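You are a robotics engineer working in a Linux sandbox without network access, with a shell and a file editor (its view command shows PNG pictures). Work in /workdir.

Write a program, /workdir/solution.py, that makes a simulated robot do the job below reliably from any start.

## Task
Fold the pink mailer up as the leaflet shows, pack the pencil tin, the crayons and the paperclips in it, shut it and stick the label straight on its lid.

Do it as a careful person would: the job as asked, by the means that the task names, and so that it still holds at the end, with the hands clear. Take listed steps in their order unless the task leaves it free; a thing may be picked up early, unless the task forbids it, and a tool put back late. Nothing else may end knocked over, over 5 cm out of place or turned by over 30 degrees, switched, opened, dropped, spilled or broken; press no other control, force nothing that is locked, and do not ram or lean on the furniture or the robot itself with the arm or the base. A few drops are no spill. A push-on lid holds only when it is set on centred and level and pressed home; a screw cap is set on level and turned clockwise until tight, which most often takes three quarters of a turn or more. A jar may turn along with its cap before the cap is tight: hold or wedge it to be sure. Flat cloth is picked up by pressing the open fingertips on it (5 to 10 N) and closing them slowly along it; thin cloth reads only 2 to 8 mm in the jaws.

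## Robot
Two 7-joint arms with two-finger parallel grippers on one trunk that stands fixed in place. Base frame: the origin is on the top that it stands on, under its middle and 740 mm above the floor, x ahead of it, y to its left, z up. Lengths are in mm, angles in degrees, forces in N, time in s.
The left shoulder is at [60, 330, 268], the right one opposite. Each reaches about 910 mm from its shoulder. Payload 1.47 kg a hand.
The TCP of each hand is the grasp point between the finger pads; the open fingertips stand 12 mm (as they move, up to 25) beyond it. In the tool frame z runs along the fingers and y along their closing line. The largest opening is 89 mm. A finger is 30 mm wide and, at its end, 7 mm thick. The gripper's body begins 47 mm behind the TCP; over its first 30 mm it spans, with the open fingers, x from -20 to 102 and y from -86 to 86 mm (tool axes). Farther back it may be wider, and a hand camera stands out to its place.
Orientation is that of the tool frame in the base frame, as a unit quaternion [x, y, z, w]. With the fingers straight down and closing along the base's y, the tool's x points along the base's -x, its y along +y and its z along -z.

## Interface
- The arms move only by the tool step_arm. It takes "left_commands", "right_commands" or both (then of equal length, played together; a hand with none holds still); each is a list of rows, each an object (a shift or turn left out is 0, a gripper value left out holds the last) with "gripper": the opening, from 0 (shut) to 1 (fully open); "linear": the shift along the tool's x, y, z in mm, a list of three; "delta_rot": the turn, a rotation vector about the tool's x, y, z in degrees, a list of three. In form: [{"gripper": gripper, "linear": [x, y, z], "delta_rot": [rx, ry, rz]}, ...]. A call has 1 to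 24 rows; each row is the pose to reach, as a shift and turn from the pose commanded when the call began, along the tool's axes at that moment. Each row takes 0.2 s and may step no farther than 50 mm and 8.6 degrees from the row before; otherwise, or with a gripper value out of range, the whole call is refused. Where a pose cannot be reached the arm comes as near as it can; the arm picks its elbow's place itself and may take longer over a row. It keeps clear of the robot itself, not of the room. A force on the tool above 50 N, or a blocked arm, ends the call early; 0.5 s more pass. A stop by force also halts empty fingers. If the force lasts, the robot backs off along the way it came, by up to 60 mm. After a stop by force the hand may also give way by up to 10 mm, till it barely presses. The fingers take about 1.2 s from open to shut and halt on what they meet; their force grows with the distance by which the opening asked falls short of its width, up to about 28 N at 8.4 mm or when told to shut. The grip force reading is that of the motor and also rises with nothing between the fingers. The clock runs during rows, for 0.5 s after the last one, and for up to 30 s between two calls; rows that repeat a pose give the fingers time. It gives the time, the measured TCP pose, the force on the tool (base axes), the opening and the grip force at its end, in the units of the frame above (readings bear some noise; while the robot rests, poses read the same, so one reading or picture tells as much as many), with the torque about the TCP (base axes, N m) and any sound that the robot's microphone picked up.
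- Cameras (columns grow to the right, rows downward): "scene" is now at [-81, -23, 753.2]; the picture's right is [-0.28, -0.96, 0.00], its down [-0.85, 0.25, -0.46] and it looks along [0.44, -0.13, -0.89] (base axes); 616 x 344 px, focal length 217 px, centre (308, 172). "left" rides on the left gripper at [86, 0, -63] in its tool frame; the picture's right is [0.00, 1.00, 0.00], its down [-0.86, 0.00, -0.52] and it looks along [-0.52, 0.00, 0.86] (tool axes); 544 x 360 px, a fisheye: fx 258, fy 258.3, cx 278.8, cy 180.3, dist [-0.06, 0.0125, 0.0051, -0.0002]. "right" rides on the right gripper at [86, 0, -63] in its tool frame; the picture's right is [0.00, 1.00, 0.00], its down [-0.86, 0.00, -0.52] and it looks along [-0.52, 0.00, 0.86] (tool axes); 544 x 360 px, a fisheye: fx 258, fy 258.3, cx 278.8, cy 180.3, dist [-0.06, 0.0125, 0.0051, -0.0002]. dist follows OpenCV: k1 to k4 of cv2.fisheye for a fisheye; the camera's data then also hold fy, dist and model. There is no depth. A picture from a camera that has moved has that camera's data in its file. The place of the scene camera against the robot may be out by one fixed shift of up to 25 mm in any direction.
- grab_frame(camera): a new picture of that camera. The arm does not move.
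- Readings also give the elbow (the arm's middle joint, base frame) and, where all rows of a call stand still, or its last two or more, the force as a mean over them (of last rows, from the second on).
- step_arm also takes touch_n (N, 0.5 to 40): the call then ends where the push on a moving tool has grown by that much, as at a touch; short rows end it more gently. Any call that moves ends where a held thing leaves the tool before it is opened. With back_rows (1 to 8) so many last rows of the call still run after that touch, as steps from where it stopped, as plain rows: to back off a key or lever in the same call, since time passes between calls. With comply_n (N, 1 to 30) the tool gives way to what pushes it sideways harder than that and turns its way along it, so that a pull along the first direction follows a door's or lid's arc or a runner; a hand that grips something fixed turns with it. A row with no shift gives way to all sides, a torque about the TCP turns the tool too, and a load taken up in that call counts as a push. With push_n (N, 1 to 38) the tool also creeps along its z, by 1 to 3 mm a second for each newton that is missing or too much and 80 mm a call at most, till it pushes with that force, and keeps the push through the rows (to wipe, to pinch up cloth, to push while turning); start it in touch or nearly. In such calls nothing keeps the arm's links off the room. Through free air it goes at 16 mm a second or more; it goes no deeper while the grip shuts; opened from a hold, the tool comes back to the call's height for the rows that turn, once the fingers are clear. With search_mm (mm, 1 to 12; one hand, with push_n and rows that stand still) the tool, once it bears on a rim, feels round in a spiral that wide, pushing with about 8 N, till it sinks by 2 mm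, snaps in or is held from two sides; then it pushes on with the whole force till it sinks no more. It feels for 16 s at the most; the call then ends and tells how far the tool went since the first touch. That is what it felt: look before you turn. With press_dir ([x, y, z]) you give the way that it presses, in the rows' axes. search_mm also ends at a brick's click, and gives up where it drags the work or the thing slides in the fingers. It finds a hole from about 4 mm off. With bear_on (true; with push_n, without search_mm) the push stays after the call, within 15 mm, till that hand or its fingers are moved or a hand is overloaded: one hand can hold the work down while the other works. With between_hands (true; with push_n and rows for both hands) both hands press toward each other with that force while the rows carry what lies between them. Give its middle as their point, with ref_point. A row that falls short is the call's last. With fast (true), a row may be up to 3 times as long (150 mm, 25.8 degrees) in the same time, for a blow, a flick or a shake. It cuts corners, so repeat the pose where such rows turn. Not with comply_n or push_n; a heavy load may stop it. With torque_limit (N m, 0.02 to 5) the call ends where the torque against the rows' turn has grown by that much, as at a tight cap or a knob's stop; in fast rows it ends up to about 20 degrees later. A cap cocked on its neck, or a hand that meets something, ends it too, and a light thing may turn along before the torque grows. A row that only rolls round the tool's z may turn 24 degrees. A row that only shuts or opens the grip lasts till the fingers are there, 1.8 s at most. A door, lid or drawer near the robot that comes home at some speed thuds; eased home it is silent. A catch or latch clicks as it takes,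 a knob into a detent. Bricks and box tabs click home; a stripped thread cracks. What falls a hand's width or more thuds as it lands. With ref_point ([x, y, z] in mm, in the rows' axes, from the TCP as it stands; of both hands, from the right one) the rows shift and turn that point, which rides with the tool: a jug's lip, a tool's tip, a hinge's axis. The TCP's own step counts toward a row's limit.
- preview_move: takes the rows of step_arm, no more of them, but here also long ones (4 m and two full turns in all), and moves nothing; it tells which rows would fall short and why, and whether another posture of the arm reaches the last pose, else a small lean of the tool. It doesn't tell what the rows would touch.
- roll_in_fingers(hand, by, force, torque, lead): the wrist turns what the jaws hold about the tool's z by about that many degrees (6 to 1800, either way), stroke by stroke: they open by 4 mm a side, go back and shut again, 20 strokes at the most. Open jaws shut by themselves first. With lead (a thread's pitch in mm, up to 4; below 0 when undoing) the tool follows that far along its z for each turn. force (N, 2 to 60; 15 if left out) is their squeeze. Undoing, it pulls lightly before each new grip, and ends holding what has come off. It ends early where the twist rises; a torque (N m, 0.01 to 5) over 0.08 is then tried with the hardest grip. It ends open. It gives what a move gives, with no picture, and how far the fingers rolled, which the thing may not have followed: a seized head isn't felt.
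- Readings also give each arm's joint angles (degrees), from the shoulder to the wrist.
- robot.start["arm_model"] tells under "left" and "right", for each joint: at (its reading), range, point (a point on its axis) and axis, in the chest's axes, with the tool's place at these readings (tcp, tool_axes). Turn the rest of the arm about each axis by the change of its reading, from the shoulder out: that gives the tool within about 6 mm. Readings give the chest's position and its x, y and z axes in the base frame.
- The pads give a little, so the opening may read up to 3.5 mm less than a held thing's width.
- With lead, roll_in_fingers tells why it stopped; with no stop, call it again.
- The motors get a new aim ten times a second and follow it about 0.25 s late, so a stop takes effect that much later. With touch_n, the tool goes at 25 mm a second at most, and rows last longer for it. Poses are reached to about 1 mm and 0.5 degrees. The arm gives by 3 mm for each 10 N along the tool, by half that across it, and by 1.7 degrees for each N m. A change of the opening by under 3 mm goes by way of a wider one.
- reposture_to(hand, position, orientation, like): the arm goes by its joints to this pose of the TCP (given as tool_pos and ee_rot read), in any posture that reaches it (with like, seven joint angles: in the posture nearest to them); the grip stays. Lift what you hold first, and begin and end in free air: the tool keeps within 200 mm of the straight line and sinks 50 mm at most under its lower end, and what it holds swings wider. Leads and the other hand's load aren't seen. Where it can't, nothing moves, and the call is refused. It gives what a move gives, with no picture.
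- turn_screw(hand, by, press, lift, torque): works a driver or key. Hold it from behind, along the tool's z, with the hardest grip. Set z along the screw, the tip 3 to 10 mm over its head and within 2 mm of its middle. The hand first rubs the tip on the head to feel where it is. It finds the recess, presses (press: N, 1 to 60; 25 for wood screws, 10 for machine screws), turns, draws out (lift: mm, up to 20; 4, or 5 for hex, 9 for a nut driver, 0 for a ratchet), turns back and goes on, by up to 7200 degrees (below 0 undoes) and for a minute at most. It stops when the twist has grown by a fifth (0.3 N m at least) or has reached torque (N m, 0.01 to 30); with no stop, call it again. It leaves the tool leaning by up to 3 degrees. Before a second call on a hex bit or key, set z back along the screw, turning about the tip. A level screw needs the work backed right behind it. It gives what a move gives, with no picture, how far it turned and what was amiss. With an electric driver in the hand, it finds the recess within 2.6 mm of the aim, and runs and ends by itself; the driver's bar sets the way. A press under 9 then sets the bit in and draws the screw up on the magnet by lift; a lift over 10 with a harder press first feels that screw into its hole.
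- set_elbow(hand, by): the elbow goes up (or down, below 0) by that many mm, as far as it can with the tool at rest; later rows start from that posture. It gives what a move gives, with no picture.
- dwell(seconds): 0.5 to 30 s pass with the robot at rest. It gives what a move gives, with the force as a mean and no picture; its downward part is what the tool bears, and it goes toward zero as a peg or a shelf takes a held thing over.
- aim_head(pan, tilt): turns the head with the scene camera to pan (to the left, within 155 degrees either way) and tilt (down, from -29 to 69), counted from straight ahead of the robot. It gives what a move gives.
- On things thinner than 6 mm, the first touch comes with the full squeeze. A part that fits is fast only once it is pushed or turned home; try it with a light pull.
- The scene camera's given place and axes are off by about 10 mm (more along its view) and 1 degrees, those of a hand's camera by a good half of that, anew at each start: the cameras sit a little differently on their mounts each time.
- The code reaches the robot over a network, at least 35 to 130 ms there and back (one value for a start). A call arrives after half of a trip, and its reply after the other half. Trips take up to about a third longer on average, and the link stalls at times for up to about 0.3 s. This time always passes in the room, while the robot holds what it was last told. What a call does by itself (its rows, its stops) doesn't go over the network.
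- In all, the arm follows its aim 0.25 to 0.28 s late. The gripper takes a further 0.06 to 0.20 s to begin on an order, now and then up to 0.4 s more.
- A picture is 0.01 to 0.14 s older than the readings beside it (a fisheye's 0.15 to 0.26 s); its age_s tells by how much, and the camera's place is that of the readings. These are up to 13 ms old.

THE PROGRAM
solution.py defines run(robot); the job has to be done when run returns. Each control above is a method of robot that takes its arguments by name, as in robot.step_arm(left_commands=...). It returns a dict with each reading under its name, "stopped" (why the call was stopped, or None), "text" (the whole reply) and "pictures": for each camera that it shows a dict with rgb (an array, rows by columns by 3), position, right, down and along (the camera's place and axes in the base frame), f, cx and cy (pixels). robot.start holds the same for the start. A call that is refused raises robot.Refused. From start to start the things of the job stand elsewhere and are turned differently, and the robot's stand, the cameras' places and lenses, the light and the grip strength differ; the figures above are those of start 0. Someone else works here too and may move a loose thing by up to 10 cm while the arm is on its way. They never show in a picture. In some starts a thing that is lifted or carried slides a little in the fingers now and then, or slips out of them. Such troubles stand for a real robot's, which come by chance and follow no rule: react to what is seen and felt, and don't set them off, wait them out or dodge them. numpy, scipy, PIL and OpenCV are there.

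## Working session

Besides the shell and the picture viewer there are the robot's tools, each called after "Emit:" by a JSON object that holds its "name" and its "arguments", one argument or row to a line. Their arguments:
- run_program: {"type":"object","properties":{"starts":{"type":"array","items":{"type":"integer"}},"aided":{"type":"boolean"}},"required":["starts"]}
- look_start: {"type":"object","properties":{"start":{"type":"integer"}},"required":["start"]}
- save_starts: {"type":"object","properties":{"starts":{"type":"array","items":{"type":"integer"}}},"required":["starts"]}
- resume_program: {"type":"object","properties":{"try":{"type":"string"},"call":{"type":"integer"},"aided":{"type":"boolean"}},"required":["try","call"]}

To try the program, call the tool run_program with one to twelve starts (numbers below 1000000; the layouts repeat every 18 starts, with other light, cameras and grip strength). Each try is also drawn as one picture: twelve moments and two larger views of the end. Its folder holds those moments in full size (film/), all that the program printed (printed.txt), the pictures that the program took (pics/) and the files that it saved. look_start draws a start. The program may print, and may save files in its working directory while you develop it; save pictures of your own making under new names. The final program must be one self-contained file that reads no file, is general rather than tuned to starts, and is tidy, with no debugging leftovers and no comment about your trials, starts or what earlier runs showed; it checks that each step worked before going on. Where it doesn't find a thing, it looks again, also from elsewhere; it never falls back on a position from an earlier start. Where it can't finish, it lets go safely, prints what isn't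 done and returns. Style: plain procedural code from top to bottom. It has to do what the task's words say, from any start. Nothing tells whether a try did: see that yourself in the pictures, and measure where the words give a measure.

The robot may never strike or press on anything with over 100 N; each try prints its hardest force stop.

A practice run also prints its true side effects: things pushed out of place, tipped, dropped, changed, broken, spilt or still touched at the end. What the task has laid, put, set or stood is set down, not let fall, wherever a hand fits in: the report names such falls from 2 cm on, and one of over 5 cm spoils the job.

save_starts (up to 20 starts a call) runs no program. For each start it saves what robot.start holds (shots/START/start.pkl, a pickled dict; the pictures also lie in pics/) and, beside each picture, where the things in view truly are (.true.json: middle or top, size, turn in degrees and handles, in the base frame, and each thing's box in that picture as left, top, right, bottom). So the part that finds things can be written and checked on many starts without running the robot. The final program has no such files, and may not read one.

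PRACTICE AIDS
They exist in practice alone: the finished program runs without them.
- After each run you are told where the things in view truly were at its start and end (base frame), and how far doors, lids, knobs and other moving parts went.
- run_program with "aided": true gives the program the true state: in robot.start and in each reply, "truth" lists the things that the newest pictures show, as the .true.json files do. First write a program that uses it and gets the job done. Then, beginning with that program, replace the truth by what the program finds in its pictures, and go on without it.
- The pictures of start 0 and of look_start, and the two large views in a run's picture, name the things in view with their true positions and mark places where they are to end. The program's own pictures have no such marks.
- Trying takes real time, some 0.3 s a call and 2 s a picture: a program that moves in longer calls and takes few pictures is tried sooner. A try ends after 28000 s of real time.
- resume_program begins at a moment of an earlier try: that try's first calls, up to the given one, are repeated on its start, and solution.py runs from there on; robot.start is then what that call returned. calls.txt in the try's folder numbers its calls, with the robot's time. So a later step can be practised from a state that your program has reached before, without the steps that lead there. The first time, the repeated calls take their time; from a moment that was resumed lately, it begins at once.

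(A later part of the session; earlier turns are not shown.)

```bash
cd /workdir && cat runs/087_start130/out.txt | cut -c1-100; python dev/lg.py 087_start130 11 40
```

```text
#21 784s lower_lid -1 d(-3,8,0.3) F88 B91 L72 T103 -o90 -t88 -i91 -w100 +be90 +o90 +t89 +i90 +w99 L[
#29 795s press_lid_home -1 d(-5,3,2.8) L90 T90 
end 795 real 68 cpu 1
11 step 768 R tip[-20.0,-10.5,146.9] w46 F[0.5,-1.1,4.6]  T101 L38  
12 step 769 R tip[-19.7,-14.3,141.7] w46 F[-0.0,-0.9,4.0]  L42  
13 step 771 R tip[-19.7,-20.0,122.7] w51 F[0.1,-2.1,4.8]  T104 L51  
14 step 772 R tip[-19.9,-21.3,110.9] w54 F[-0.3,-2.4,4.2]  T105 L57  
15 step 774 R tip[-19.5,-22.9,106.6] w61 F[-3.3,0.1,16.9]  T103  
16 step 776 R tip[-19.8,-7.6,119.8] w66 F[0.3,-1.5,1.5]  T108 L46 F88  
17 step 778 R tip[-19.7,-12.3,117.7] w56 F[-0.4,0.9,1.1]  T114 L49  
18 step 779 R tip[-19.3,-13.8,107.4] w59 F[-0.4,0.0,2.2]  L54  
19 step 780 R tip[-19.3,-16.8,97.8] w59 F[-0.6,-3.0,4.7]  L62  
20 step 782 R tip[-18.7,-14.4,93.2] w64 F[-0.7,-1.8,4.3]  L65  
21 step 784 R tip[-18.5,-18.8,91.3] w66 F[-0.0,-1.8,5.3]  L72 T103  
22 step 785 R tip[-19.0,-41.0,90.9] w81 F[-1.3,3.3,2.4]  T101 L74  
23 step 786 L tip[101.6,-21.0,88.0] w0 F[-0.3,0.1,0.2]    
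24 step 787 L tip[182.9,-20.1,118.3] w0 F[0.2,-0.6,-0.3]  B91  
25 step 789 R tip[-19.6,-44.5,69.2] w85 F[0.0,-0.8,2.2]  T92 L88  
26 step 791 R tip[-20.2,-34.5,69.0] w66 F[-0.4,-1.0,-0.2]  L90 T90  
27 step 793 R tip[-20.1,-40.4,68.3] w79 F[-0.0,0.2,0.0]    
28 step 794 R tip[-19.3,-40.3,92.2] w79 F[-0.4,0.6,-1.0]    
29 step 795 R tip[-20.4,-39.6,126.9] w79 F[-0.2,0.0,0.2]    
```

```bash
cd /workdir && ./b core see job && cp solution.py dev/sol_088.py; ./b core see job dbg; ./f 4 8 15 0 | cut -c1-400
```

```text
07:23:27
07:23:27
0 choose_workplace -1 380,-115,95 gap39 fold_ears_at:1345L=-0f fold_ears_at:1345R=16 cra:r12 pap:r28 ASIDE[ 244. -525.] fetch:1640R=25f pap:r19 pen:r28  | robot@crease_back_wall:1318L=11 | end 731
4 choose_workplace 1 380,160,90 gap5 cra:r12 ASIDE[ 331. -202.] reach_flap<raise_front_wall:1249L=18 fold_ears_at:1345R=17 fold_ears_at:1345L=14 cra:r12 pap:r28 pen:r2  | | end 736
8 choose_workplace -1 348,-115,95 gap34 reach_flap<raise_front_wall:1249R=17 crease_back_wall:1317L=10 fold_ears_at:1345L=-10f fold_ears_at:1345R=20f cra:r40 ASIDE[ 280. -487.] cra:r19 pap:r12 pen:r28 fold_wing:1794R=12  | robot@raise_back_wall:1302L=1 robot@crease_back_wall:1317L=1 robot@crease_back_wall:1318L=-6 miss@crease_back_wall:1324L=-84 | end 741
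15 choose_workplace 1 360,115,85 gap-8 cra:r12 ASIDE[ 467. -581.] pap:r19 ASIDE[ 464. -468.] pen:l2 ASIDE[526. 207.] choose_workplace 1 360,115,85 gap24 crease_back_wall:1317R=15 fold_ears_at:1345R=-7f fold_ears_at:1345L=24f hold_down<hold_flap:1012L=19f hold_down<hold_flap:1012R=25f reach_flap<raise_side:1364L=17f cra:r12 pap:r12 pen:r12 fold_wing:1794R=17 fold_wing:1794L=17  peel_label:1928R=17f
```

Emit:
{"name": "run_program", "arguments": {
  "starts": [132,133,134,135,136,137,138,139,140,141,142,148],
  "aided": true
}}

```text
start 132: the program ran to its end; ended at 807 s after 429 calls; force stops 0; side effects: order pencils was dropped, not set down; pencil tin was let fall 29 cm into its place; picture: runs/088_start132/film.png
truly, at the start (base frame, mm): pink mailer middle [263.0, 188.0, 2.0], turned 101.0 degrees; pencil tin middle [33.0, -186.0, 8.0], turned 92.0 degrees; pink mailer inside top [259.0, 188.0, 3.0], turned 101.0 degrees; crayons middle [182.0, -149.0, 9.0], turned 87.0 degrees; paperclips middle [282.0, -192.0, 8.0], turned 26.0 degrees; label middle [106.0, 563.0, 75.0], turned 121.0 degrees; pink mailer left front ear middle [387.0, 77.0, 2.0], turned to -0.0 degrees (shut 90.0, open 0.0); pink mailer right front ear middle [335.0, 339.0, 2.0], turned to -0.0 degrees (shut 90.0, open 0.0); pink mailer left wall top middle [300.0, 5.0, 2.0], turned to 0.0 degrees (shut 90.0, open 0.0); pink mailer left outer wall middle [292.0, 45.0, 2.0], turned to -0.0 degrees (shut 90.0, open 0.0); pink mailer left inner wall middle [307.0, -34.0, 2.0], turned to 0.0 degrees (shut 90.0, open 0.0); pink mailer right wall top middle [226.0, 372.0, 2.0], turned to 0.0 degrees (shut 90.0, open 0.0); pink mailer right inner wall middle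 [218.0, 411.0, 2.0], turned to 0.0 degrees (shut 90.0, open 0.0); pink mailer right outer wall middle [234.0, 331.0, 2.0], turned to -0.0 degrees (shut 90.0, open 0.0); pink mailer front wall middle [362.0, 208.0, 2.0], turned to 0.0 degrees (shut 90.0, open 0.0); pink mailer left back ear middle [191.0, 37.0, 2.0], turned to 0.0 degrees (shut 90.0, open 0.0)
truly, at the end (base frame, mm): pink mailer middle [359.0, 51.0, 2.0], turned 94.0 degrees; crayons middle [352.0, 84.0, 12.0], turned 5.0 degrees; label middle [106.0, 563.0, 75.0], turned 121.0 degrees; pink mailer left wall top middle [366.0, -54.0, 77.0], turned to 84.0 degrees (shut 90.0, open 0.0); pink mailer left lid wing middle [370.0, -46.0, 60.0], turned to 89.0 degrees (shut 90.0, open 0.0); pink mailer lid middle [358.0, 51.0, 88.0], turned to 78.5 degrees (shut 90.0, open 0.0); pink mailer left outer wall middle [367.0, -57.0, 39.0], turned to 89.7 degrees (shut 90.0, open 0.0); pink mailer tuck flap middle [420.0, 55.0, 65.0], turned to 99.4 degrees (shut 90.0, open 0.0); pink mailer front wall middle [423.0, 56.0, 39.0], turned to 89.7 degrees (shut 90.0, open 0.0); pink mailer back wall middle [296.0, 47.0, 39.0], turned to 91.0 degrees (shut 90.0, open 0.0); pink mailer right wall top middle [352.0, 156.0, 76.0], turned to 91.3 degrees (shut 90.0, open 0.0); pink mailer right lid wing middle [357.0, 143.0, 61.0], turned to 100.2 degrees (shut 90.0, open 0.0)
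truly, parts that move: pink mailer left front ear turns from 90 (shut) to 0 (open) degrees: -0 at the start, -6.5 to 149.7 on the way, 89.6 at the end; pink mailer right front ear turns from 90 (shut) to 0 (open) degrees: -0 at the start, -6.5 to 150.9 on the way, 89.6 at the end; pink mailer left wall top turns from 90 (shut) to 0 (open) degrees: 0 at the start, 0 to 84 on the way, 84 at the end; pink mailer left outer wall turns from 90 (shut) to 0 (open) degrees: -0 at the start, -0.1 to 90.3 on the way, 89.7 at the end; pink mailer left inner wall turns from 90 (shut) to 0 (open) degrees: 0 at the start, 0 to 98.8 on the way, 95.4 at the end; pink mailer right wall top turns from 90 (shut) to 0 (open) degrees: 0 at the start, 0 to 99.5 on the way, 91.3 at the end; pink mailer right inner wall turns from 90 (shut) to 0 (open) degrees: 0 at the start, 0 to 109.5 on the way, 88.1 at the end; pink mailer right outer wall turns from 90 (shut) to 0 (open) degrees: -0 at the start, -0.1 to 90.3 on the way, 89.6 at the end
Stopped: the lid did not go home. Not done: shutting it, sticking the label on.

start 133: the program ran to its end; ended at 996 s after 545 calls; force stops 0; side effects: none; picture: runs/088_start133/film.png
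truly, at the start (base frame, mm): pink mailer middle [249.0, 146.0, 2.0], turned 114.0 degrees; pencil tin middle [62.0, -194.0, 8.0], turned -100.0 degrees; pink mailer inside top [245.0, 144.0, 3.0], turned 114.0 degrees; crayons middle [336.0, -204.0, 9.0], turned -23.0 degrees; paperclips middle [225.0, -166.0, 8.0], turned 109.0 degrees; label middle [155.0, 480.0, 75.0], turned 77.0 degrees; pink mailer front wall middle [341.0, 187.0, 2.0], turned to 0.0 degrees (shut 90.0, open 0.0); pink mailer right front ear middle [285.0, 309.0, 2.0], turned to -0.0 degrees (shut 90.0, open 0.0); pink mailer left inner wall middle [341.0, -61.0, 2.0], turned to 0.0 degrees (shut 90.0, open 0.0); pink mailer left wall top middle [325.0, -25.0, 2.0], turned to 0.0 degrees (shut 90.0, open 0.0); pink mailer left front ear middle [395.0, 65.0, 2.0], turned to -0.0 degrees (shut 90.0, open 0.0); pink mailer left outer wall middle [308.0, 13.0, 2.0], turned to -0.0 degrees (shut 90.0, open 0.0); pink mailer right outer wall middle [189.0, 279.0, 2.0], turned to -0.0 degrees (shut 90.0, open 0.0); pink mailer right wall top middle [172.0, 317.0, 2.0], turned to 0.0 degrees (shut 90.0, open 0.0); pink mailer left back ear middle [212.0, -17.0, 2.0], turned to 0.0 degrees (shut 90.0, open 0.0); pink mailer right inner wall middle [156.0, 353.0, 2.0], turned to 0.0 degrees (shut 90.0, open 0.0)
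truly, at the end (base frame, mm): label middle [356.0, 61.0, 76.0], turned 93.0 degrees; pink mailer right wall top middle [349.0, 155.0, 77.0], turned to 81.5 degrees (shut 90.0, open 0.0); pink mailer right outer wall middle [349.0, 158.0, 39.0], turned to 89.7 degrees (shut 90.0, open 0.0); pink mailer right inner wall middle [350.0, 151.0, 41.0], turned to 97.9 degrees (shut 90.0, open 0.0); pink mailer right lid wing middle [349.0, 143.0, 46.0], turned to 98.2 degrees (shut 90.0, open 0.0); pink mailer left wall top middle [364.0, -55.0, 77.0], turned to 81.8 degrees (shut 90.0, open 0.0); pink mailer lid middle [356.0, 50.0, 74.0], turned to 91.1 degrees (shut 90.0, open 0.0); label feeder middle [123.0, 487.0, 38.0], turned 77.0 degrees; pink mailer left outer wall middle [364.0, -58.0, 39.0], turned to 89.7 degrees (shut 90.0, open 0.0); pink mailer front wall middle [421.0, 54.0, 39.0], turned to 89.2 degrees (shut 90.0, open 0.0); pink mailer tuck flap middle [418.0, 54.0, 38.0], turned to 88.6 degrees (shut 90.0, open 0.0); pink mailer left inner wall middle [364.0, -51.0, 41.0], turned to 97.6 degrees (shut 90.0, open 0.0)
truly, parts that move: pink mailer front wall turns from 90 (shut) to 0 (open) degrees: 0 at the start, 0 to 138.4 on the way, 89.2 at the end; pink mailer right front ear turns from 90 (shut) to 0 (open) degrees: -0 at the start, -5.4 to 148.2 on the way, 89.6 at the end; pink mailer left inner wall turns from 90 (shut) to 0 (open) degrees: 0 at the start, 0 to 108.3 on the way, 97.6 at the end; pink mailer left wall top turns from 90 (shut) to 0 (open) degrees: 0 at the start, 0 to 81.8 on the way, 81.8 at the end; pink mailer left front ear turns from 90 (shut) to 0 (open) degrees: -0 at the start, -5.4 to 146.6 on the way, 89.6 at the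 end; pink mailer left outer wall turns from 90 (shut) to 0 (open) degrees: -0 at the start, -0.1 to 90.4 on the way, 89.7 at the end; pink mailer right outer wall turns from 90 (shut) to 0 (open) degrees: -0 at the start, -0.2 to 93.2 on the way, 89.7 at the end; pink mailer right wall top turns from 90 (shut) to 0 (open) degrees: 0 at the start, 0 to 99.4 on the way, 81.5 at the end
The mailer is folded, packed, shut and labelled.

start 134: the program ran to its end; ended at 931 s after 513 calls; force stops 0; side effects: none; picture: runs/088_start134/film.png
truly, at the start (base frame, mm): pink mailer middle [240.0, -167.0, 2.0], turned 98.0 degrees; pencil tin middle [-11.0, -448.0, 8.0], turned 106.0 degrees; pink mailer inside top [236.0, -167.0, 3.0], turned 98.0 degrees; crayons middle [152.0, -464.0, 9.0], turned 21.0 degrees; paperclips middle [228.0, -592.0, 8.0], turned -58.0 degrees; label middle [-1.0, 157.0, 75.0], turned 86.0 degrees; pink mailer right front ear middle [322.0, -21.0, 2.0], turned to -0.0 degrees (shut 90.0, open 0.0); pink mailer front wall middle [341.0, -153.0, 2.0], turned to 0.0 degrees (shut 90.0, open 0.0); pink mailer left front ear middle [358.0, -286.0, 2.0], turned to -0.0 degrees (shut 90.0, open 0.0); pink mailer right outer wall middle [221.0, -22.0, 2.0], turned to -0.0 degrees (shut 90.0, open 0.0); pink mailer right wall top middle [215.0, 18.0, 2.0], turned to 0.0 degrees (shut 90.0, open 0.0); pink mailer right inner wall middle [210.0, 58.0, 2.0], turned to 0.0 degrees (shut 90.0, open 0.0); pink mailer left outer wall middle [260.0, -311.0, 2.0], turned to -0.0 degrees (shut 90.0, open 0.0); pink mailer right back ear middle [123.0, -47.0, 2.0], turned to 0.0 degrees (shut 90.0, open 0.0); pink mailer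 back wall middle [140.0, -180.0, 2.0], turned to -0.0 degrees (shut 90.0, open 0.0); pink mailer left wall top middle [265.0, -352.0, 2.0], turned to 0.0 degrees (shut 90.0, open 0.0)
truly, at the end (base frame, mm): label middle [306.0, -38.0, 76.0], turned 86.0 degrees; pink mailer left wall top middle [300.0, -156.0, 77.0], turned to 89.6 degrees (shut 90.0, open 0.0); pink mailer left outer wall middle [300.0, -159.0, 39.0], turned to 89.6 degrees (shut 90.0, open 0.0); pink mailer left lid wing middle [300.0, -143.0, 46.0], turned to 99.1 degrees (shut 90.0, open 0.0); pink mailer left inner wall middle [300.0, -152.0, 40.0], turned to 89.8 degrees (shut 90.0, open 0.0); pink mailer right wall top middle [316.0, 54.0, 77.0], turned to 81.9 degrees (shut 90.0, open 0.0); pink mailer lid middle [308.0, -51.0, 74.0], turned to 91.1 degrees (shut 90.0, open 0.0); pink mailer front wall middle [372.0, -56.0, 39.0], turned to 89.2 degrees (shut 90.0, open 0.0); pink mailer right outer wall middle [316.0, 57.0, 39.0], turned to 89.7 degrees (shut 90.0, open 0.0); pink mailer right inner wall middle [315.0, 50.0, 41.0], turned to 97.5 degrees (shut 90.0, open 0.0)
truly, parts that move: pink mailer right front ear turns from 90 (shut) to 0 (open) degrees: -0 at the start, -5.6 to 147.7 on the way, 89.6 at the end; pink mailer front wall turns from 90 (shut) to 0 (open) degrees: 0 at the start, 0 to 138.6 on the way, 89.2 at the end; pink mailer left front ear turns from 90 (shut) to 0 (open) degrees: -0 at the start, -5.6 to 149.9 on the way, 89.6 at the end; pink mailer right outer wall turns from 90 (shut) to 0 (open) degrees: -0 at the start, -0.2 to 90.4 on the way, 89.7 at the end; pink mailer right wall top turns from 90 (shut) to 0 (open) degrees: 0 at the start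, 0 to 81.9 on the way, 81.9 at the end; pink mailer right inner wall turns from 90 (shut) to 0 (open) degrees: 0 at the start, 0 to 109.3 on the way, 97.5 at the end; pink mailer left outer wall turns from 90 (shut) to 0 (open) degrees: -0 at the start, -0.1 to 92.7 on the way, 89.6 at the end; pink mailer right back ear turns from 90 (shut) to 0 (open) degrees: 0 at the start, -71.5 to 163.2 on the way, 89.6 at the end
The mailer is folded, packed, shut and labelled.

start 135: the program ran to its end; ended at 989 s after 536 calls; force stops 0; side effects: none; picture: runs/088_start135/film.png
truly, at the start (base frame, mm): pink mailer middle [282.0, 83.0, 2.0], turned 78.0 degrees; pencil tin middle [202.0, -346.0, 8.0], turned 119.0 degrees; pink mailer inside top [278.0, 84.0, 3.0], turned 78.0 degrees; crayons middle [340.0, -223.0, 9.0], turned -81.0 degrees; paperclips middle [69.0, -139.0, 8.0], turned -79.0 degrees; label middle [287.0, 498.0, 75.0], turned 128.0 degrees; pink mailer right front ear middle [408.0, 193.0, 2.0], turned to -0.0 degrees (shut 90.0, open 0.0); pink mailer front wall middle [380.0, 62.0, 2.0], turned to 0.0 degrees (shut 90.0, open 0.0); pink mailer right outer wall middle [312.0, 226.0, 2.0], turned to -0.0 degrees (shut 90.0, open 0.0); pink mailer right wall top middle [321.0, 266.0, 2.0], turned to 0.0 degrees (shut 90.0, open 0.0); pink mailer right inner wall middle [330.0, 305.0, 2.0], turned to 0.0 degrees (shut 90.0, open 0.0); pink mailer left front ear middle [351.0, -69.0, 2.0], turned to -0.0 degrees (shut 90.0, open 0.0); pink mailer left inner wall middle [233.0, -139.0, 2.0], turned to 0.0 degrees (shut 90.0, open 0.0); pink mailer right back ear middle [212.0, 235.0, 2.0], turned to 0.0 degrees (shut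 90.0, open 0.0); pink mailer left wall top middle [242.0, -99.0, 2.0], turned to 0.0 degrees (shut 90.0, open 0.0); pink mailer left outer wall middle [251.0, -59.0, 2.0], turned to -0.0 degrees (shut 90.0, open 0.0)
truly, at the end (base frame, mm): label middle [358.0, 64.0, 76.0], turned 94.0 degrees; pink mailer right wall top middle [352.0, 157.0, 77.0], turned to 83.5 degrees (shut 90.0, open 0.0); label feeder middle [261.0, 477.0, 38.0], turned 128.0 degrees; pink mailer right outer wall middle [352.0, 160.0, 39.0], turned to 89.7 degrees (shut 90.0, open 0.0); pink mailer right inner wall middle [352.0, 153.0, 40.0], turned to 96.0 degrees (shut 90.0, open 0.0); pink mailer right lid wing middle [352.0, 143.0, 46.0], turned to 100.1 degrees (shut 90.0, open 0.0); pink mailer left wall top middle [365.0, -53.0, 77.0], turned to 82.7 degrees (shut 90.0, open 0.0); pink mailer lid middle [359.0, 52.0, 74.0], turned to 91.1 degrees (shut 90.0, open 0.0); pink mailer left outer wall middle [365.0, -57.0, 39.0], turned to 89.7 degrees (shut 90.0, open 0.0); pink mailer front wall middle [423.0, 56.0, 39.0], turned to 89.2 degrees (shut 90.0, open 0.0); pink mailer tuck flap middle [420.0, 55.0, 38.0], turned to 88.6 degrees (shut 90.0, open 0.0); pink mailer left inner wall middle [365.0, -50.0, 40.0], turned to 96.7 degrees (shut 90.0, open 0.0); pink mailer back wall middle [296.0, 48.0, 39.0], turned to 91.0 degrees (shut 90.0, open 0.0)
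truly, parts that move: pink mailer right front ear turns from 90 (shut) to 0 (open) degrees: -0 at the start, -5.3 to 149.1 on the way, 89.6 at the end; pink mailer front wall turns from 90 (shut) to 0 (open) degrees: 0 at the start, 0 to 138.4 on the way, 89.2 at the end; pink mailer right outer wall turns from 90 (shut) to 0 (open) degrees: -0 at the start, -0.1 to 93.2 on the way, 89.7 at the end; pink mailer right wall top turns from 90 (shut) to 0 (open) degrees: 0 at the start, 0 to 99.2 on the way, 83.5 at the end; pink mailer right inner wall turns from 90 (shut) to 0 (open) degrees: 0 at the start, 0 to 98.8 on the way, 96 at the end; pink mailer left front ear turns from 90 (shut) to 0 (open) degrees: -0 at the start, -5.3 to 148.6 on the way, 89.6 at the end; pink mailer left inner wall turns from 90 (shut) to 0 (open) degrees: 0 at the start, 0 to 109.5 on the way, 96.7 at the end; pink mailer right back ear turns from 90 (shut) to 0 (open) degrees: 0 at the start, -74 to 154.2 on the way, 89.6 at the end
The mailer is folded, packed, shut and labelled.

start 136: the program ran to its end; ended at 987 s after 542 calls; force stops 0; side effects: none; picture: runs/088_start136/film.png
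truly, at the start (base frame, mm): pink mailer middle [242.0, 184.0, 2.0], turned 70.0 degrees; pencil tin middle [25.0, -145.0, 8.0], turned 83.0 degrees; pink mailer inside top [238.0, 186.0, 3.0], turned 70.0 degrees; crayons middle [354.0, -111.0, 9.0], turned 179.0 degrees; paperclips middle [309.0, -245.0, 8.0], turned -60.0 degrees; label middle [207.0, 564.0, 75.0], turned 82.0 degrees; pink mailer right inner wall middle [320.0, 398.0, 2.0], turned to 0.0 degrees (shut 90.0, open 0.0); pink mailer right front ear middle [382.0, 276.0, 2.0], turned to -0.0 degrees (shut 90.0, open 0.0); pink mailer right wall top middle [306.0, 360.0, 2.0], turned to 0.0 degrees (shut 90.0, open 0.0); pink mailer right outer wall middle [292.0, 322.0, 2.0], turned to -0.0 degrees (shut 90.0, open 0.0); pink mailer left front ear middle [290.0, 24.0, 2.0], turned to -0.0 degrees (shut 90.0, open 0.0); pink mailer front wall middle [337.0, 150.0, 2.0], turned to 0.0 degrees (shut 90.0, open 0.0); pink mailer right back ear middle [194.0, 345.0, 2.0], turned to 0.0 degrees (shut 90.0, open 0.0); pink mailer left outer wall middle [192.0, 47.0, 2.0], turned to -0.0 degrees (shut 90.0, open 0.0); label feeder middle [175.0, 568.0, 38.0], turned 82.0 degrees; pink mailer left wall top middle [178.0, 9.0, 2.0], turned to 0.0 degrees (shut 90.0, open 0.0)
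truly, at the end (base frame, mm): label middle [354.0, 61.0, 76.0], turned 94.0 degrees; pink mailer right wall top middle [347.0, 154.0, 77.0], turned to 79.5 degrees (shut 90.0, open 0.0); pink mailer right outer wall middle [347.0, 158.0, 39.0], turned to 89.7 degrees (shut 90.0, open 0.0); pink mailer right inner wall middle [347.0, 151.0, 41.0], turned to 99.8 degrees (shut 90.0, open 0.0); pink mailer left wall top middle [365.0, -55.0, 77.0], turned to 90.4 degrees (shut 90.0, open 0.0); pink mailer lid middle [356.0, 50.0, 74.0], turned to 91.1 degrees (shut 90.0, open 0.0); label feeder middle [175.0, 568.0, 38.0], turned 82.0 degrees; pink mailer left outer wall middle [365.0, -59.0, 39.0], turned to 89.6 degrees (shut 90.0, open 0.0); pink mailer front wall middle [420.0, 55.0, 39.0], turned to 89.2 degrees (shut 90.0, open 0.0); pink mailer tuck flap middle [417.0, 55.0, 38.0], turned to 88.6 degrees (shut 90.0, open 0.0); pink mailer left inner wall middle [364.0, -51.0, 40.0], turned to 89.0 degrees (shut 90.0, open 0.0)
truly, parts that move: pink mailer right inner wall turns from 90 (shut) to 0 (open) degrees: 0 at the start, 0 to 131.1 on the way, 99.8 at the end; pink mailer right front ear turns from 90 (shut) to 0 (open) degrees: -0 at the start, -5.9 to 148.4 on the way, 89.6 at the end; pink mailer right wall top turns from 90 (shut) to 0 (open) degrees: 0 at the start, 0 to 81.7 on the way, 79.5 at the end; pink mailer right outer wall turns from 90 (shut) to 0 (open) degrees: -0 at the start, -0.1 to 90.4 on the way, 89.7 at the end; pink mailer left front ear turns from 90 (shut) to 0 (open) degrees: -0 at the start, -5.9 to 147.9 on the way, 89.6 at the end; pink mailer front wall turns from 90 (shut) to 0 (open) degrees: 0 at the start, 0 to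 138.7 on the way, 89.2 at the end; pink mailer right back ear turns from 90 (shut) to 0 (open) degrees: 0 at the start, -71.8 to 154.4 on the way, 89.6 at the end; pink mailer left outer wall turns from 90 (shut) to 0 (open) degrees: -0 at the start, -0.1 to 90.4 on the way, 89.6 at the end
The mailer is folded, packed, shut and labelled.

start 137: the program ran to its end; ended at 965 s after 507 calls; force stops 0; side effects: none; picture: runs/088_start137/film.png
truly, at the start (base frame, mm): pink mailer middle [267.0, 105.0, 2.0], turned 61.0 degrees; pencil tin middle [42.0, -183.0, 8.0], turned -131.0 degrees; pink mailer inside top [264.0, 107.0, 3.0], turned 61.0 degrees; crayons middle [154.0, -229.0, 9.0], turned 85.0 degrees; paperclips middle [270.0, -219.0, 8.0], turned 124.0 degrees; label middle [138.0, 472.0, 75.0], turned 54.0 degrees; pink mailer right wall top middle [357.0, 268.0, 2.0], turned to 0.0 degrees (shut 90.0, open 0.0); pink mailer right outer wall middle [338.0, 233.0, 2.0], turned to -0.0 degrees (shut 90.0, open 0.0); pink mailer right inner wall middle [377.0, 304.0, 2.0], turned to 0.0 degrees (shut 90.0, open 0.0); pink mailer right front ear middle [420.0, 174.0, 2.0], turned to -0.0 degrees (shut 90.0, open 0.0); pink mailer left front ear middle [291.0, -61.0, 2.0], turned to -0.0 degrees (shut 90.0, open 0.0); pink mailer right back ear middle [244.0, 270.0, 2.0], turned to 0.0 degrees (shut 90.0, open 0.0); pink mailer front wall middle [356.0, 56.0, 2.0], turned to 0.0 degrees (shut 90.0, open 0.0); pink mailer back wall middle [178.0, 154.0, 2.0], turned to -0.0 degrees (shut 90.0, open 0.0); pink mailer left outer wall middle [197.0, -23.0, 2.0], turned to -0.0 degrees (shut 90.0, open 0.0); pink mailer left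 wall top middle [177.0, -59.0, 2.0], turned to 0.0 degrees (shut 90.0, open 0.0)
truly, at the end (base frame, mm): label middle [356.0, 60.0, 76.0], turned 94.0 degrees; pink mailer right wall top middle [350.0, 152.0, 77.0], turned to 81.9 degrees (shut 90.0, open 0.0); pink mailer right outer wall middle [350.0, 156.0, 39.0], turned to 89.7 degrees (shut 90.0, open 0.0); pink mailer right inner wall middle [351.0, 149.0, 41.0], turned to 97.5 degrees (shut 90.0, open 0.0); pink mailer right lid wing middle [350.0, 140.0, 46.0], turned to 97.6 degrees (shut 90.0, open 0.0); pink mailer left wall top middle [367.0, -57.0, 77.0], turned to 88.0 degrees (shut 90.0, open 0.0); pink mailer lid middle [358.0, 48.0, 74.0], turned to 91.1 degrees (shut 90.0, open 0.0); pink mailer left outer wall middle [367.0, -61.0, 39.0], turned to 89.6 degrees (shut 90.0, open 0.0); pink mailer left inner wall middle [367.0, -54.0, 40.0], turned to 91.5 degrees (shut 90.0, open 0.0); pink mailer front wall middle [423.0, 53.0, 39.0], turned to 89.2 degrees (shut 90.0, open 0.0); pink mailer tuck flap middle [420.0, 52.0, 38.0], turned to 88.6 degrees (shut 90.0, open 0.0); pink mailer left lid wing middle [365.0, -45.0, 46.0], turned to 99.1 degrees (shut 90.0, open 0.0); label feeder middle [111.0, 491.0, 38.0], turned 54.0 degrees
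truly, parts that move: pink mailer right wall top turns from 90 (shut) to 0 (open) degrees: 0 at the start, 0 to 99.4 on the way, 81.9 at the end; pink mailer right outer wall turns from 90 (shut) to 0 (open) degrees: -0 at the start, -0.1 to 93.4 on the way, 89.7 at the end; pink mailer right inner wall turns from 90 (shut) to 0 (open) degrees: 0 at the start, 0 to 109 on the way, 97.5 at the end; pink mailer right front ear turns from 90 (shut) to 0 (open) degrees: -0 at the start, -6.1 to 149.6 on the way, 89.6 at the end; pink mailer left front ear turns from 90 (shut) to 0 (open) degrees: -0 at the start, -6.1 to 147.1 on the way, 89.6 at the end; pink mailer right back ear turns from 90 (shut) to 0 (open) degrees: 0 at the start, -72.8 to 155.9 on the way, 89.6 at the end; pink mailer front wall turns from 90 (shut) to 0 (open) degrees: 0 at the start, 0 to 138.9 on the way, 89.2 at the end; pink mailer back wall turns from 90 (shut) to 0 (open) degrees: -0 at the start, -0 to 160.5 on the way, 91 at the end
The mailer is folded, packed, shut and labelled.

start 138: the program ran to its end; ended at 985 s after 530 calls; force stops 0; side effects: none; picture: runs/088_start138/film.png
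truly, at the start (base frame, mm): pink mailer middle [243.0, 150.0, 2.0], turned 61.0 degrees; pencil tin middle [34.0, -206.0, 8.0], turned 162.0 degrees; pink mailer inside top [239.0, 152.0, 3.0], turned 61.0 degrees; crayons middle [194.0, -182.0, 9.0], turned 3.0 degrees; paperclips middle [346.0, -170.0, 8.0], turned 34.0 degrees; label middle [126.0, 480.0, 75.0], turned 76.0 degrees; pink mailer left front ear middle [264.0, -16.0, 2.0], turned to -0.0 degrees (shut 90.0, open 0.0); pink mailer front wall middle [331.0, 100.0, 2.0], turned to 0.0 degrees (shut 90.0, open 0.0); pink mailer right wall top middle [334.0, 313.0, 2.0], turned to 0.0 degrees (shut 90.0, open 0.0); pink mailer right outer wall middle [314.0, 277.0, 2.0], turned to -0.0 degrees (shut 90.0, open 0.0); pink mailer right inner wall middle [354.0, 348.0, 2.0], turned to 0.0 degrees (shut 90.0, open 0.0); pink mailer right front ear middle [395.0, 218.0, 2.0], turned to -0.0 degrees (shut 90.0, open 0.0); pink mailer right back ear middle [221.0, 316.0, 2.0], turned to 0.0 degrees (shut 90.0, open 0.0); pink mailer left outer wall middle [171.0, 22.0, 2.0], turned to -0.0 degrees (shut 90.0, open 0.0); pink mailer left wall top middle [151.0, -13.0, 2.0], turned to 0.0 degrees (shut 90.0, open 0.0); pink mailer left inner wall middle [131.0, -48.0, 2.0], turned to 0.0 degrees (shut 90.0, open 0.0)
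truly, at the end (base frame, mm): label middle [353.0, 62.0, 76.0], turned 93.0 degrees; pink mailer right wall top middle [348.0, 156.0, 77.0], turned to 86.8 degrees (shut 90.0, open 0.0); pink mailer right outer wall middle [348.0, 160.0, 39.0], turned to 89.6 degrees (shut 90.0, open 0.0); pink mailer right inner wall middle [348.0, 152.0, 40.0], turned to 92.6 degrees (shut 90.0, open 0.0); pink mailer right lid wing middle [348.0, 143.0, 46.0], turned to 99.1 degrees (shut 90.0, open 0.0); pink mailer left wall top middle [363.0, -54.0, 77.0], turned to 82.6 degrees (shut 90.0, open 0.0); pink mailer lid middle [355.0, 51.0, 74.0], turned to 91.1 degrees (shut 90.0, open 0.0); pink mailer front wall middle [420.0, 56.0, 39.0], turned to 89.2 degrees (shut 90.0, open 0.0); pink mailer left outer wall middle [363.0, -57.0, 39.0], turned to 89.7 degrees (shut 90.0, open 0.0); pink mailer tuck flap middle [417.0, 55.0, 38.0], turned to 88.6 degrees (shut 90.0, open 0.0); pink mailer left inner wall middle [362.0, -50.0, 40.0], turned to 96.8 degrees (shut 90.0, open 0.0); label feeder middle [94.0, 488.0, 38.0], turned 76.0 degrees
truly, parts that move: pink mailer left front ear turns from 90 (shut) to 0 (open) degrees: -0 at the start, -6.2 to 148.7 on the way, 89.6 at the end; pink mailer front wall turns from 90 (shut) to 0 (open) degrees: 0 at the start, 0 to 138.9 on the way, 89.2 at the end; pink mailer right wall top turns from 90 (shut) to 0 (open) degrees: 0 at the start, 0 to 99.2 on the way, 86.8 at the end; pink mailer right outer wall turns from 90 (shut) to 0 (open) degrees: -0 at the start, -0.1 to 90.3 on the way, 89.6 at the end; pink mailer right inner wall turns from 90 (shut) to 0 (open) degrees: 0 at the start, 0 to 108.2 on the way, 92.6 at the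 end; pink mailer right front ear turns from 90 (shut) to 0 (open) degrees: -0 at the start, -6.2 to 150.5 on the way, 89.6 at the end; pink mailer right back ear turns from 90 (shut) to 0 (open) degrees: 0 at the start, -72.9 to 156.4 on the way, 89.6 at the end; pink mailer left outer wall turns from 90 (shut) to 0 (open) degrees: -0 at the start, -0.1 to 90.4 on the way, 89.7 at the end
The mailer is folded, packed, shut and labelled.

start 139: the program ran to its end; ended at 977 s after 540 calls; force stops 0; side effects: none; picture: runs/088_start139/film.png
truly, at the start (base frame, mm): pink mailer middle [278.0, 188.0, 2.0], turned 75.0 degrees; pencil tin middle [94.0, -230.0, 8.0], turned 175.0 degrees; pink mailer inside top [274.0, 189.0, 3.0], turned 75.0 degrees; crayons middle [279.0, -212.0, 9.0], turned 172.0 degrees; paperclips middle [333.0, -125.0, 8.0], turned -100.0 degrees; label middle [48.0, 537.0, 75.0], turned 59.0 degrees; pink mailer right front ear middle [409.0, 292.0, 2.0], turned to -0.0 degrees (shut 90.0, open 0.0); pink mailer right wall top middle [326.0, 368.0, 2.0], turned to 0.0 degrees (shut 90.0, open 0.0); pink mailer right outer wall middle [315.0, 329.0, 2.0], turned to -0.0 degrees (shut 90.0, open 0.0); pink mailer right inner wall middle [336.0, 407.0, 2.0], turned to 0.0 degrees (shut 90.0, open 0.0); pink mailer front wall middle [376.0, 162.0, 2.0], turned to 0.0 degrees (shut 90.0, open 0.0); pink mailer left front ear middle [341.0, 33.0, 2.0], turned to -0.0 degrees (shut 90.0, open 0.0); pink mailer right back ear middle [215.0, 343.0, 2.0], turned to 0.0 degrees (shut 90.0, open 0.0); pink mailer back wall middle [180.0, 214.0, 2.0], turned to -0.0 degrees (shut 90.0, open 0.0); pink mailer left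 outer wall middle [241.0, 47.0, 2.0], turned to -0.0 degrees (shut 90.0, open 0.0); pink mailer left wall top middle [231.0, 7.0, 2.0], turned to 0.0 degrees (shut 90.0, open 0.0)
truly, at the end (base frame, mm): label middle [353.0, 61.0, 76.0], turned 93.0 degrees; pink mailer right wall top middle [349.0, 154.0, 77.0], turned to 81.7 degrees (shut 90.0, open 0.0); pink mailer right outer wall middle [348.0, 157.0, 39.0], turned to 89.7 degrees (shut 90.0, open 0.0); pink mailer right inner wall middle [349.0, 150.0, 41.0], turned to 97.7 degrees (shut 90.0, open 0.0); pink mailer right lid wing middle [348.0, 141.0, 46.0], turned to 98.1 degrees (shut 90.0, open 0.0); pink mailer left wall top middle [363.0, -56.0, 77.0], turned to 83.3 degrees (shut 90.0, open 0.0); pink mailer lid middle [356.0, 49.0, 74.0], turned to 91.1 degrees (shut 90.0, open 0.0); pink mailer left outer wall middle [363.0, -60.0, 39.0], turned to 89.7 degrees (shut 90.0, open 0.0); pink mailer front wall middle [420.0, 53.0, 39.0], turned to 89.2 degrees (shut 90.0, open 0.0); pink mailer left inner wall middle [363.0, -52.0, 40.0], turned to 96.1 degrees (shut 90.0, open 0.0); pink mailer tuck flap middle [417.0, 53.0, 38.0], turned to 88.6 degrees (shut 90.0, open 0.0)
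truly, parts that move: pink mailer right front ear turns from 90 (shut) to 0 (open) degrees: -0 at the start, -6.2 to 148 on the way, 89.6 at the end; pink mailer right wall top turns from 90 (shut) to 0 (open) degrees: 0 at the start, 0 to 99.3 on the way, 81.7 at the end; pink mailer right outer wall turns from 90 (shut) to 0 (open) degrees: -0 at the start, -0.1 to 93.3 on the way, 89.7 at the end; pink mailer right inner wall turns from 90 (shut) to 0 (open) degrees: 0 at the start, 0 to 108.9 on the way, 97.7 at the end; pink mailer front wall turns from 90 (shut) to 0 (open) degrees: 0 at the start, 0 to 138.9 on the way, 89.2 at the end; pink mailer left front ear turns from 90 (shut) to 0 (open) degrees: -0 at the start, -6.2 to 149.1 on the way, 89.6 at the end; pink mailer right back ear turns from 90 (shut) to 0 (open) degrees: 0 at the start, -71.9 to 153 on the way, 89.6 at the end; pink mailer back wall turns from 90 (shut) to 0 (open) degrees: -0 at the start, -0 to 160.3 on the way, 91 at the end
The mailer is folded, packed, shut and labelled.

start 140: the program ran to its end; ended at 919 s after 496 calls; force stops 0; side effects: none; picture: runs/088_start140/film.png
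truly, at the start (base frame, mm): pink mailer middle [277.0, -150.0, 2.0], turned 108.0 degrees; pencil tin middle [93.0, -507.0, 8.0], turned 59.0 degrees; pink mailer inside top [273.0, -151.0, 3.0], turned 108.0 degrees; crayons middle [209.0, -488.0, 9.0], turned -61.0 degrees; paperclips middle [311.0, -505.0, 8.0], turned 16.0 degrees; label middle [94.0, 139.0, 75.0], turned 76.0 degrees; pink mailer front wall middle [373.0, -118.0, 2.0], turned to 0.0 degrees (shut 90.0, open 0.0); pink mailer right front ear middle [330.0, 8.0, 2.0], turned to -0.0 degrees (shut 90.0, open 0.0); pink mailer left front ear middle [414.0, -246.0, 2.0], turned to -0.0 degrees (shut 90.0, open 0.0); pink mailer right outer wall middle [231.0, -11.0, 2.0], turned to -0.0 degrees (shut 90.0, open 0.0); pink mailer right wall top middle [218.0, 28.0, 2.0], turned to 0.0 degrees (shut 90.0, open 0.0); pink mailer right inner wall middle [206.0, 66.0, 2.0], turned to 0.0 degrees (shut 90.0, open 0.0); pink mailer left outer wall middle [322.0, -289.0, 2.0], turned to -0.0 degrees (shut 90.0, open 0.0); pink mailer right back ear middle [140.0, -54.0, 2.0], turned to 0.0 degrees (shut 90.0, open 0.0); pink mailer back wall middle [180.0, -182.0, 2.0], turned to -0.0 degrees (shut 90.0, open 0.0); pink mailer left wall top middle [335.0, -328.0, 2.0], turned to 0.0 degrees (shut 90.0, open 0.0)
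truly, at the end (base frame, mm): label middle [361.0, -34.0, 76.0], turned 85.0 degrees; pink mailer left wall top middle [352.0, -151.0, 77.0], turned to 82.5 degrees (shut 90.0, open 0.0); pink mailer left outer wall middle [352.0, -155.0, 39.0], turned to 89.7 degrees (shut 90.0, open 0.0); pink mailer left inner wall middle [352.0, -148.0, 40.0], turned to 96.9 degrees (shut 90.0, open 0.0); pink mailer left lid wing middle [352.0, -139.0, 46.0], turned to 98.8 degrees (shut 90.0, open 0.0); pink mailer right wall top middle [369.0, 58.0, 77.0], turned to 81.9 degrees (shut 90.0, open 0.0); pink mailer lid middle [360.0, -47.0, 74.0], turned to 91.1 degrees (shut 90.0, open 0.0); pink mailer right outer wall middle [369.0, 62.0, 39.0], turned to 89.7 degrees (shut 90.0, open 0.0); pink mailer right inner wall middle [369.0, 54.0, 41.0], turned to 97.5 degrees (shut 90.0, open 0.0); pink mailer front wall middle [425.0, -52.0, 39.0], turned to 89.2 degrees (shut 90.0, open 0.0); pink mailer tuck flap middle [422.0, -52.0, 38.0], turned to 88.6 degrees (shut 90.0, open 0.0)
truly, parts that move: pink mailer front wall turns from 90 (shut) to 0 (open) degrees: 0 at the start, 0 to 138.8 on the way, 89.2 at the end; pink mailer right front ear turns from 90 (shut) to 0 (open) degrees: -0 at the start, -6 to 150.8 on the way, 89.6 at the end; pink mailer left front ear turns from 90 (shut) to 0 (open) degrees: -0 at the start, -6 to 149.2 on the way, 89.6 at the end; pink mailer right outer wall turns from 90 (shut) to 0 (open) degrees: -0 at the start, -0.1 to 90.4 on the way, 89.7 at the end; pink mailer right wall top turns from 90 (shut) to 0 (open) degrees: 0 at the start, 0 to 99.1 on the way, 81.9 at the end; pink mailer right inner wall turns from 90 (shut) to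 0 (open) degrees: 0 at the start, 0 to 108 on the way, 97.5 at the end; pink mailer left outer wall turns from 90 (shut) to 0 (open) degrees: -0 at the start, -0.1 to 93.2 on the way, 89.7 at the end; pink mailer right back ear turns from 90 (shut) to 0 (open) degrees: 0 at the start, -73.5 to 158.9 on the way, 89.6 at the end
The mailer is folded, packed, shut and labelled.

start 141: the program ran to its end; ended at 1334 s after 712 calls; force stops 0; side effects: none; picture: runs/088_start141/film.png
truly, at the start (base frame, mm): pink mailer middle [113.0, -151.0, 2.0], turned -93.0 degrees; pencil tin middle [323.0, 153.0, 8.0], turned 153.0 degrees; pink mailer inside top [117.0, -151.0, 3.0], turned -93.0 degrees; crayons middle [169.0, 237.0, 9.0], turned -62.0 degrees; paperclips middle [69.0, 216.0, 8.0], turned 121.0 degrees; label middle [289.0, -464.0, 75.0], turned -87.0 degrees; leaflet middle [549.0, -125.0, 133.0], turned -91.0 degrees; pink mailer right lid wing middle [307.0, -287.0, 2.0], turned to 0.0 degrees (shut 90.0, open 0.0); pink mailer left lid wing middle [321.0, -37.0, 2.0], turned to 0.0 degrees (shut 90.0, open 0.0); pink mailer tuck flap middle [410.0, -167.0, 2.0], turned to -0.0 degrees (shut 90.0, open 0.0); pink mailer lid middle [314.0, -162.0, 2.0], turned to -0.0 degrees (shut 90.0, open 0.0); label feeder middle [322.0, -463.0, 38.0], turned -87.0 degrees; pink mailer left back ear middle [221.0, -23.0, 2.0], turned to 0.0 degrees (shut 90.0, open 0.0); pink mailer right back ear middle [206.0, -290.0, 2.0], turned to 0.0 degrees (shut 90.0, open 0.0); pink mailer back wall middle [215.0, -156.0, 2.0], turned to -0.0 degrees (shut 90.0, open 0.0); pink mailer left inner wall middle [126.0, 76.0, 2.0], turned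 to 0.0 degrees (shut 90.0, open 0.0)
truly, at the end (base frame, mm): pink mailer middle [326.0, 50.0, 2.0], turned 95.0 degrees; label middle [328.0, 61.0, 76.0], turned -86.0 degrees; label feeder middle [322.0, -463.0, 38.0], turned -87.0 degrees; pink mailer right wall top middle [317.0, 155.0, 77.0], turned to 83.1 degrees (shut 90.0, open 0.0); pink mailer right outer wall middle [317.0, 158.0, 39.0], turned to 89.7 degrees (shut 90.0, open 0.0); pink mailer right inner wall middle [318.0, 151.0, 40.0], turned to 96.3 degrees (shut 90.0, open 0.0); pink mailer right lid wing middle [317.0, 142.0, 46.0], turned to 99.0 degrees (shut 90.0, open 0.0); leaflet middle [550.0, -125.0, 133.0], turned -91.0 degrees; pink mailer left wall top middle [334.0, -55.0, 77.0], turned to 82.6 degrees (shut 90.0, open 0.0); pink mailer lid middle [325.0, 50.0, 74.0], turned to 91.1 degrees (shut 90.0, open 0.0); pink mailer front wall middle [390.0, 55.0, 39.0], turned to 89.2 degrees (shut 90.0, open 0.0); pink mailer tuck flap middle [387.0, 55.0, 38.0], turned to 88.6 degrees (shut 90.0, open 0.0); pink mailer left outer wall middle [334.0, -58.0, 39.0], turned to 89.7 degrees (shut 90.0, open 0.0); pink mailer left inner wall middle [334.0, -51.0, 40.0], turned to 96.8 degrees (shut 90.0, open 0.0)
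truly, parts that move: pink mailer right lid wing turns from 90 (shut) to 0 (open) degrees: 0 at the start, 0 to 170.1 on the way, 99 at the end; pink mailer left lid wing turns from 90 (shut) to 0 (open) degrees: 0 at the start, 0 to 168.8 on the way, 98.1 at the end; pink mailer tuck flap turns from 90 (shut) to 0 (open) degrees: -0 at the start, -0.7 to 127.8 on the way, 88.6 at the end; pink mailer lid turns from 90 (shut) to 0 (open) degrees: -0 at the start, -13.1 to 91.1 on the way, 91.1 at the end; pink mailer left back ear turns from 90 (shut) to 0 (open) degrees: 0 at the start, -73 to 157.6 on the way, 89.6 at the end; pink mailer right back ear turns from 90 (shut) to 0 (open) degrees: 0 at the start, -73 to 156.1 on the way, 89.6 at the end; pink mailer back wall turns from 90 (shut) to 0 (open) degrees: -0 at the start, -0 to 160.6 on the way, 91 at the end; pink mailer left inner wall turns from 90 (shut) to 0 (open) degrees: 0 at the start, 0 to 108.8 on the way, 96.8 at the end
The mailer is folded, packed, shut and labelled.

start 142: the program ran to its end; ended at 950 s after 517 calls; force stops 0; side effects: none; picture: runs/088_start142/film.png
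truly, at the start (base frame, mm): pink mailer middle [246.0, -178.0, 2.0], turned 75.0 degrees; pencil tin middle [188.0, -563.0, 8.0], turned 171.0 degrees; pink mailer inside top [242.0, -177.0, 3.0], turned 75.0 degrees; crayons middle [101.0, -664.0, 9.0], turned 150.0 degrees; paperclips middle [313.0, -427.0, 8.0], turned -11.0 degrees; label middle [23.0, 141.0, 75.0], turned 54.0 degrees; pink mailer right front ear middle [378.0, -75.0, 2.0], turned to -0.0 degrees (shut 90.0, open 0.0); pink mailer right wall top middle [295.0, 2.0, 2.0], turned to 0.0 degrees (shut 90.0, open 0.0); pink mailer right inner wall middle [306.0, 41.0, 2.0], turned to 0.0 degrees (shut 90.0, open 0.0); pink mailer right outer wall middle [284.0, -37.0, 2.0], turned to -0.0 degrees (shut 90.0, open 0.0); pink mailer front wall middle [344.0, -205.0, 2.0], turned to 0.0 degrees (shut 90.0, open 0.0); pink mailer right back ear middle [184.0, -23.0, 2.0], turned to 0.0 degrees (shut 90.0, open 0.0); pink mailer left front ear middle [307.0, -334.0, 2.0], turned to -0.0 degrees (shut 90.0, open 0.0); pink mailer back wall middle [148.0, -151.0, 2.0], turned to -0.0 degrees (shut 90.0, open 0.0); pink mailer left outer wall middle [208.0, -319.0, 2.0], turned to -0.0 degrees (shut 90.0, open 0.0); pink mailer right lid wing middle [84.0, -4.0, 2.0], turned to 0.0 degrees (shut 90.0, open 0.0)
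truly, at the end (base frame, mm): label middle [312.0, -37.0, 76.0], turned 85.0 degrees; pink mailer left wall top middle [304.0, -153.0, 77.0], turned to 87.8 degrees (shut 90.0, open 0.0); pink mailer left outer wall middle [304.0, -156.0, 39.0], turned to 89.6 degrees (shut 90.0, open 0.0); pink mailer left lid wing middle [304.0, -141.0, 46.0], turned to 97.1 degrees (shut 90.0, open 0.0); pink mailer left inner wall middle [305.0, -149.0, 40.0], turned to 91.7 degrees (shut 90.0, open 0.0); pink mailer right wall top middle [322.0, 57.0, 77.0], turned to 81.7 degrees (shut 90.0, open 0.0); pink mailer lid middle [313.0, -48.0, 74.0], turned to 91.1 degrees (shut 90.0, open 0.0); pink mailer front wall middle [377.0, -53.0, 39.0], turned to 89.2 degrees (shut 90.0, open 0.0); pink mailer right outer wall middle [322.0, 60.0, 39.0], turned to 89.7 degrees (shut 90.0, open 0.0); pink mailer right inner wall middle [321.0, 53.0, 41.0], turned to 97.7 degrees (shut 90.0, open 0.0)
truly, parts that move: pink mailer right front ear turns from 90 (shut) to 0 (open) degrees: -0 at the start, -6.3 to 147.6 on the way, 89.6 at the end; pink mailer right wall top turns from 90 (shut) to 0 (open) degrees: 0 at the start, 0 to 81.7 on the way, 81.7 at the end; pink mailer right inner wall turns from 90 (shut) to 0 (open) degrees: 0 at the start, 0 to 109.9 on the way, 97.7 at the end; pink mailer right outer wall turns from 90 (shut) to 0 (open) degrees: -0 at the start, -0.2 to 90.3 on the way, 89.7 at the end; pink mailer front wall turns from 90 (shut) to 0 (open) degrees: 0 at the start, 0 to 138.9 on the way, 89.2 at the end; pink mailer right back ear turns from 90 (shut) to 0 (open) degrees: 0 at the start, -73.6 to 162.7 on the way, 89.6 at the end; pink mailer left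 front ear turns from 90 (shut) to 0 (open) degrees: -0 at the start, -6.3 to 149.7 on the way, 89.6 at the end; pink mailer back wall turns from 90 (shut) to 0 (open) degrees: -0 at the start, -0.8 to 160.8 on the way, 91 at the end
The mailer is folded, packed, shut and labelled.

start 148: the program ran to its end; ended at 952 s after 517 calls; force stops 0; side effects: none; picture: runs/088_start148/film.png
truly, at the start (base frame, mm): pink mailer middle [288.0, 190.0, 2.0], turned 61.0 degrees; pencil tin middle [89.0, -86.0, 8.0], turned 82.0 degrees; pink mailer inside top [285.0, 192.0, 3.0], turned 61.0 degrees; crayons middle [286.0, -124.0, 9.0], turned 153.0 degrees; paperclips middle [244.0, -291.0, 8.0], turned -160.0 degrees; label middle [146.0, 538.0, 75.0], turned 68.0 degrees; pink mailer right inner wall middle [397.0, 389.0, 2.0], turned to 0.0 degrees (shut 90.0, open 0.0); pink mailer right wall top middle [378.0, 354.0, 2.0], turned to 0.0 degrees (shut 90.0, open 0.0); pink mailer right outer wall middle [358.0, 318.0, 2.0], turned to -0.0 degrees (shut 90.0, open 0.0); pink mailer right front ear middle [441.0, 260.0, 2.0], turned to -0.0 degrees (shut 90.0, open 0.0); pink mailer right back ear middle [265.0, 356.0, 2.0], turned to 0.0 degrees (shut 90.0, open 0.0); pink mailer right lid wing middle [171.0, 397.0, 2.0], turned to 0.0 degrees (shut 90.0, open 0.0); pink mailer front wall middle [377.0, 142.0, 2.0], turned to 0.0 degrees (shut 90.0, open 0.0); pink mailer left front ear middle [312.0, 25.0, 2.0], turned to -0.0 degrees (shut 90.0, open 0.0); pink mailer back wall middle [199.0, 239.0, 2.0], turned to -0.0 degrees (shut 90.0, open 0.0); label feeder middle [115.0, 551.0, 38.0], turned 68.0 degrees
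truly, at the end (base frame, mm): label middle [356.0, 61.0, 76.0], turned 93.0 degrees; pink mailer right wall top middle [351.0, 156.0, 77.0], turned to 81.4 degrees (shut 90.0, open 0.0); pink mailer right outer wall middle [351.0, 159.0, 39.0], turned to 89.7 degrees (shut 90.0, open 0.0); pink mailer right inner wall middle [351.0, 152.0, 41.0], turned to 98.0 degrees (shut 90.0, open 0.0); pink mailer right lid wing middle [351.0, 143.0, 46.0], turned to 100.4 degrees (shut 90.0, open 0.0); pink mailer left wall top middle [366.0, -54.0, 77.0], turned to 81.7 degrees (shut 90.0, open 0.0); pink mailer lid middle [358.0, 51.0, 74.0], turned to 91.1 degrees (shut 90.0, open 0.0); pink mailer left outer wall middle [366.0, -57.0, 39.0], turned to 89.7 degrees (shut 90.0, open 0.0); pink mailer front wall middle [423.0, 56.0, 39.0], turned to 89.2 degrees (shut 90.0, open 0.0); pink mailer tuck flap middle [420.0, 56.0, 38.0], turned to 88.6 degrees (shut 90.0, open 0.0); pink mailer left inner wall middle [366.0, -50.0, 41.0], turned to 97.6 degrees (shut 90.0, open 0.0)
truly, parts that move: pink mailer right inner wall turns from 90 (shut) to 0 (open) degrees: 0 at the start, 0 to 108.9 on the way, 98 at the end; pink mailer right wall top turns from 90 (shut) to 0 (open) degrees: 0 at the start, 0 to 99.4 on the way, 81.4 at the end; pink mailer right outer wall turns from 90 (shut) to 0 (open) degrees: -0 at the start, -0.1 to 92.6 on the way, 89.7 at the end; pink mailer right front ear turns from 90 (shut) to 0 (open) degrees: -0 at the start, -5.3 to 149.7 on the way, 89.6 at the end; pink mailer right back ear turns from 90 (shut) to 0 (open) degrees: 0 at the start, -73 to 156.2 on the way, 89.6 at the end; pink mailer right lid wing turns from 90 (shut)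 to 0 (open) degrees: 0 at the start, 0 to 171.2 on the way, 100.4 at the end; pink mailer front wall turns from 90 (shut) to 0 (open) degrees: 0 at the start, 0 to 138.3 on the way, 89.2 at the end; pink mailer left front ear turns from 90 (shut) to 0 (open) degrees: -0 at the start, -5.3 to 147.7 on the way, 89.6 at the end
The mailer is folded, packed, shut and labelled.
```

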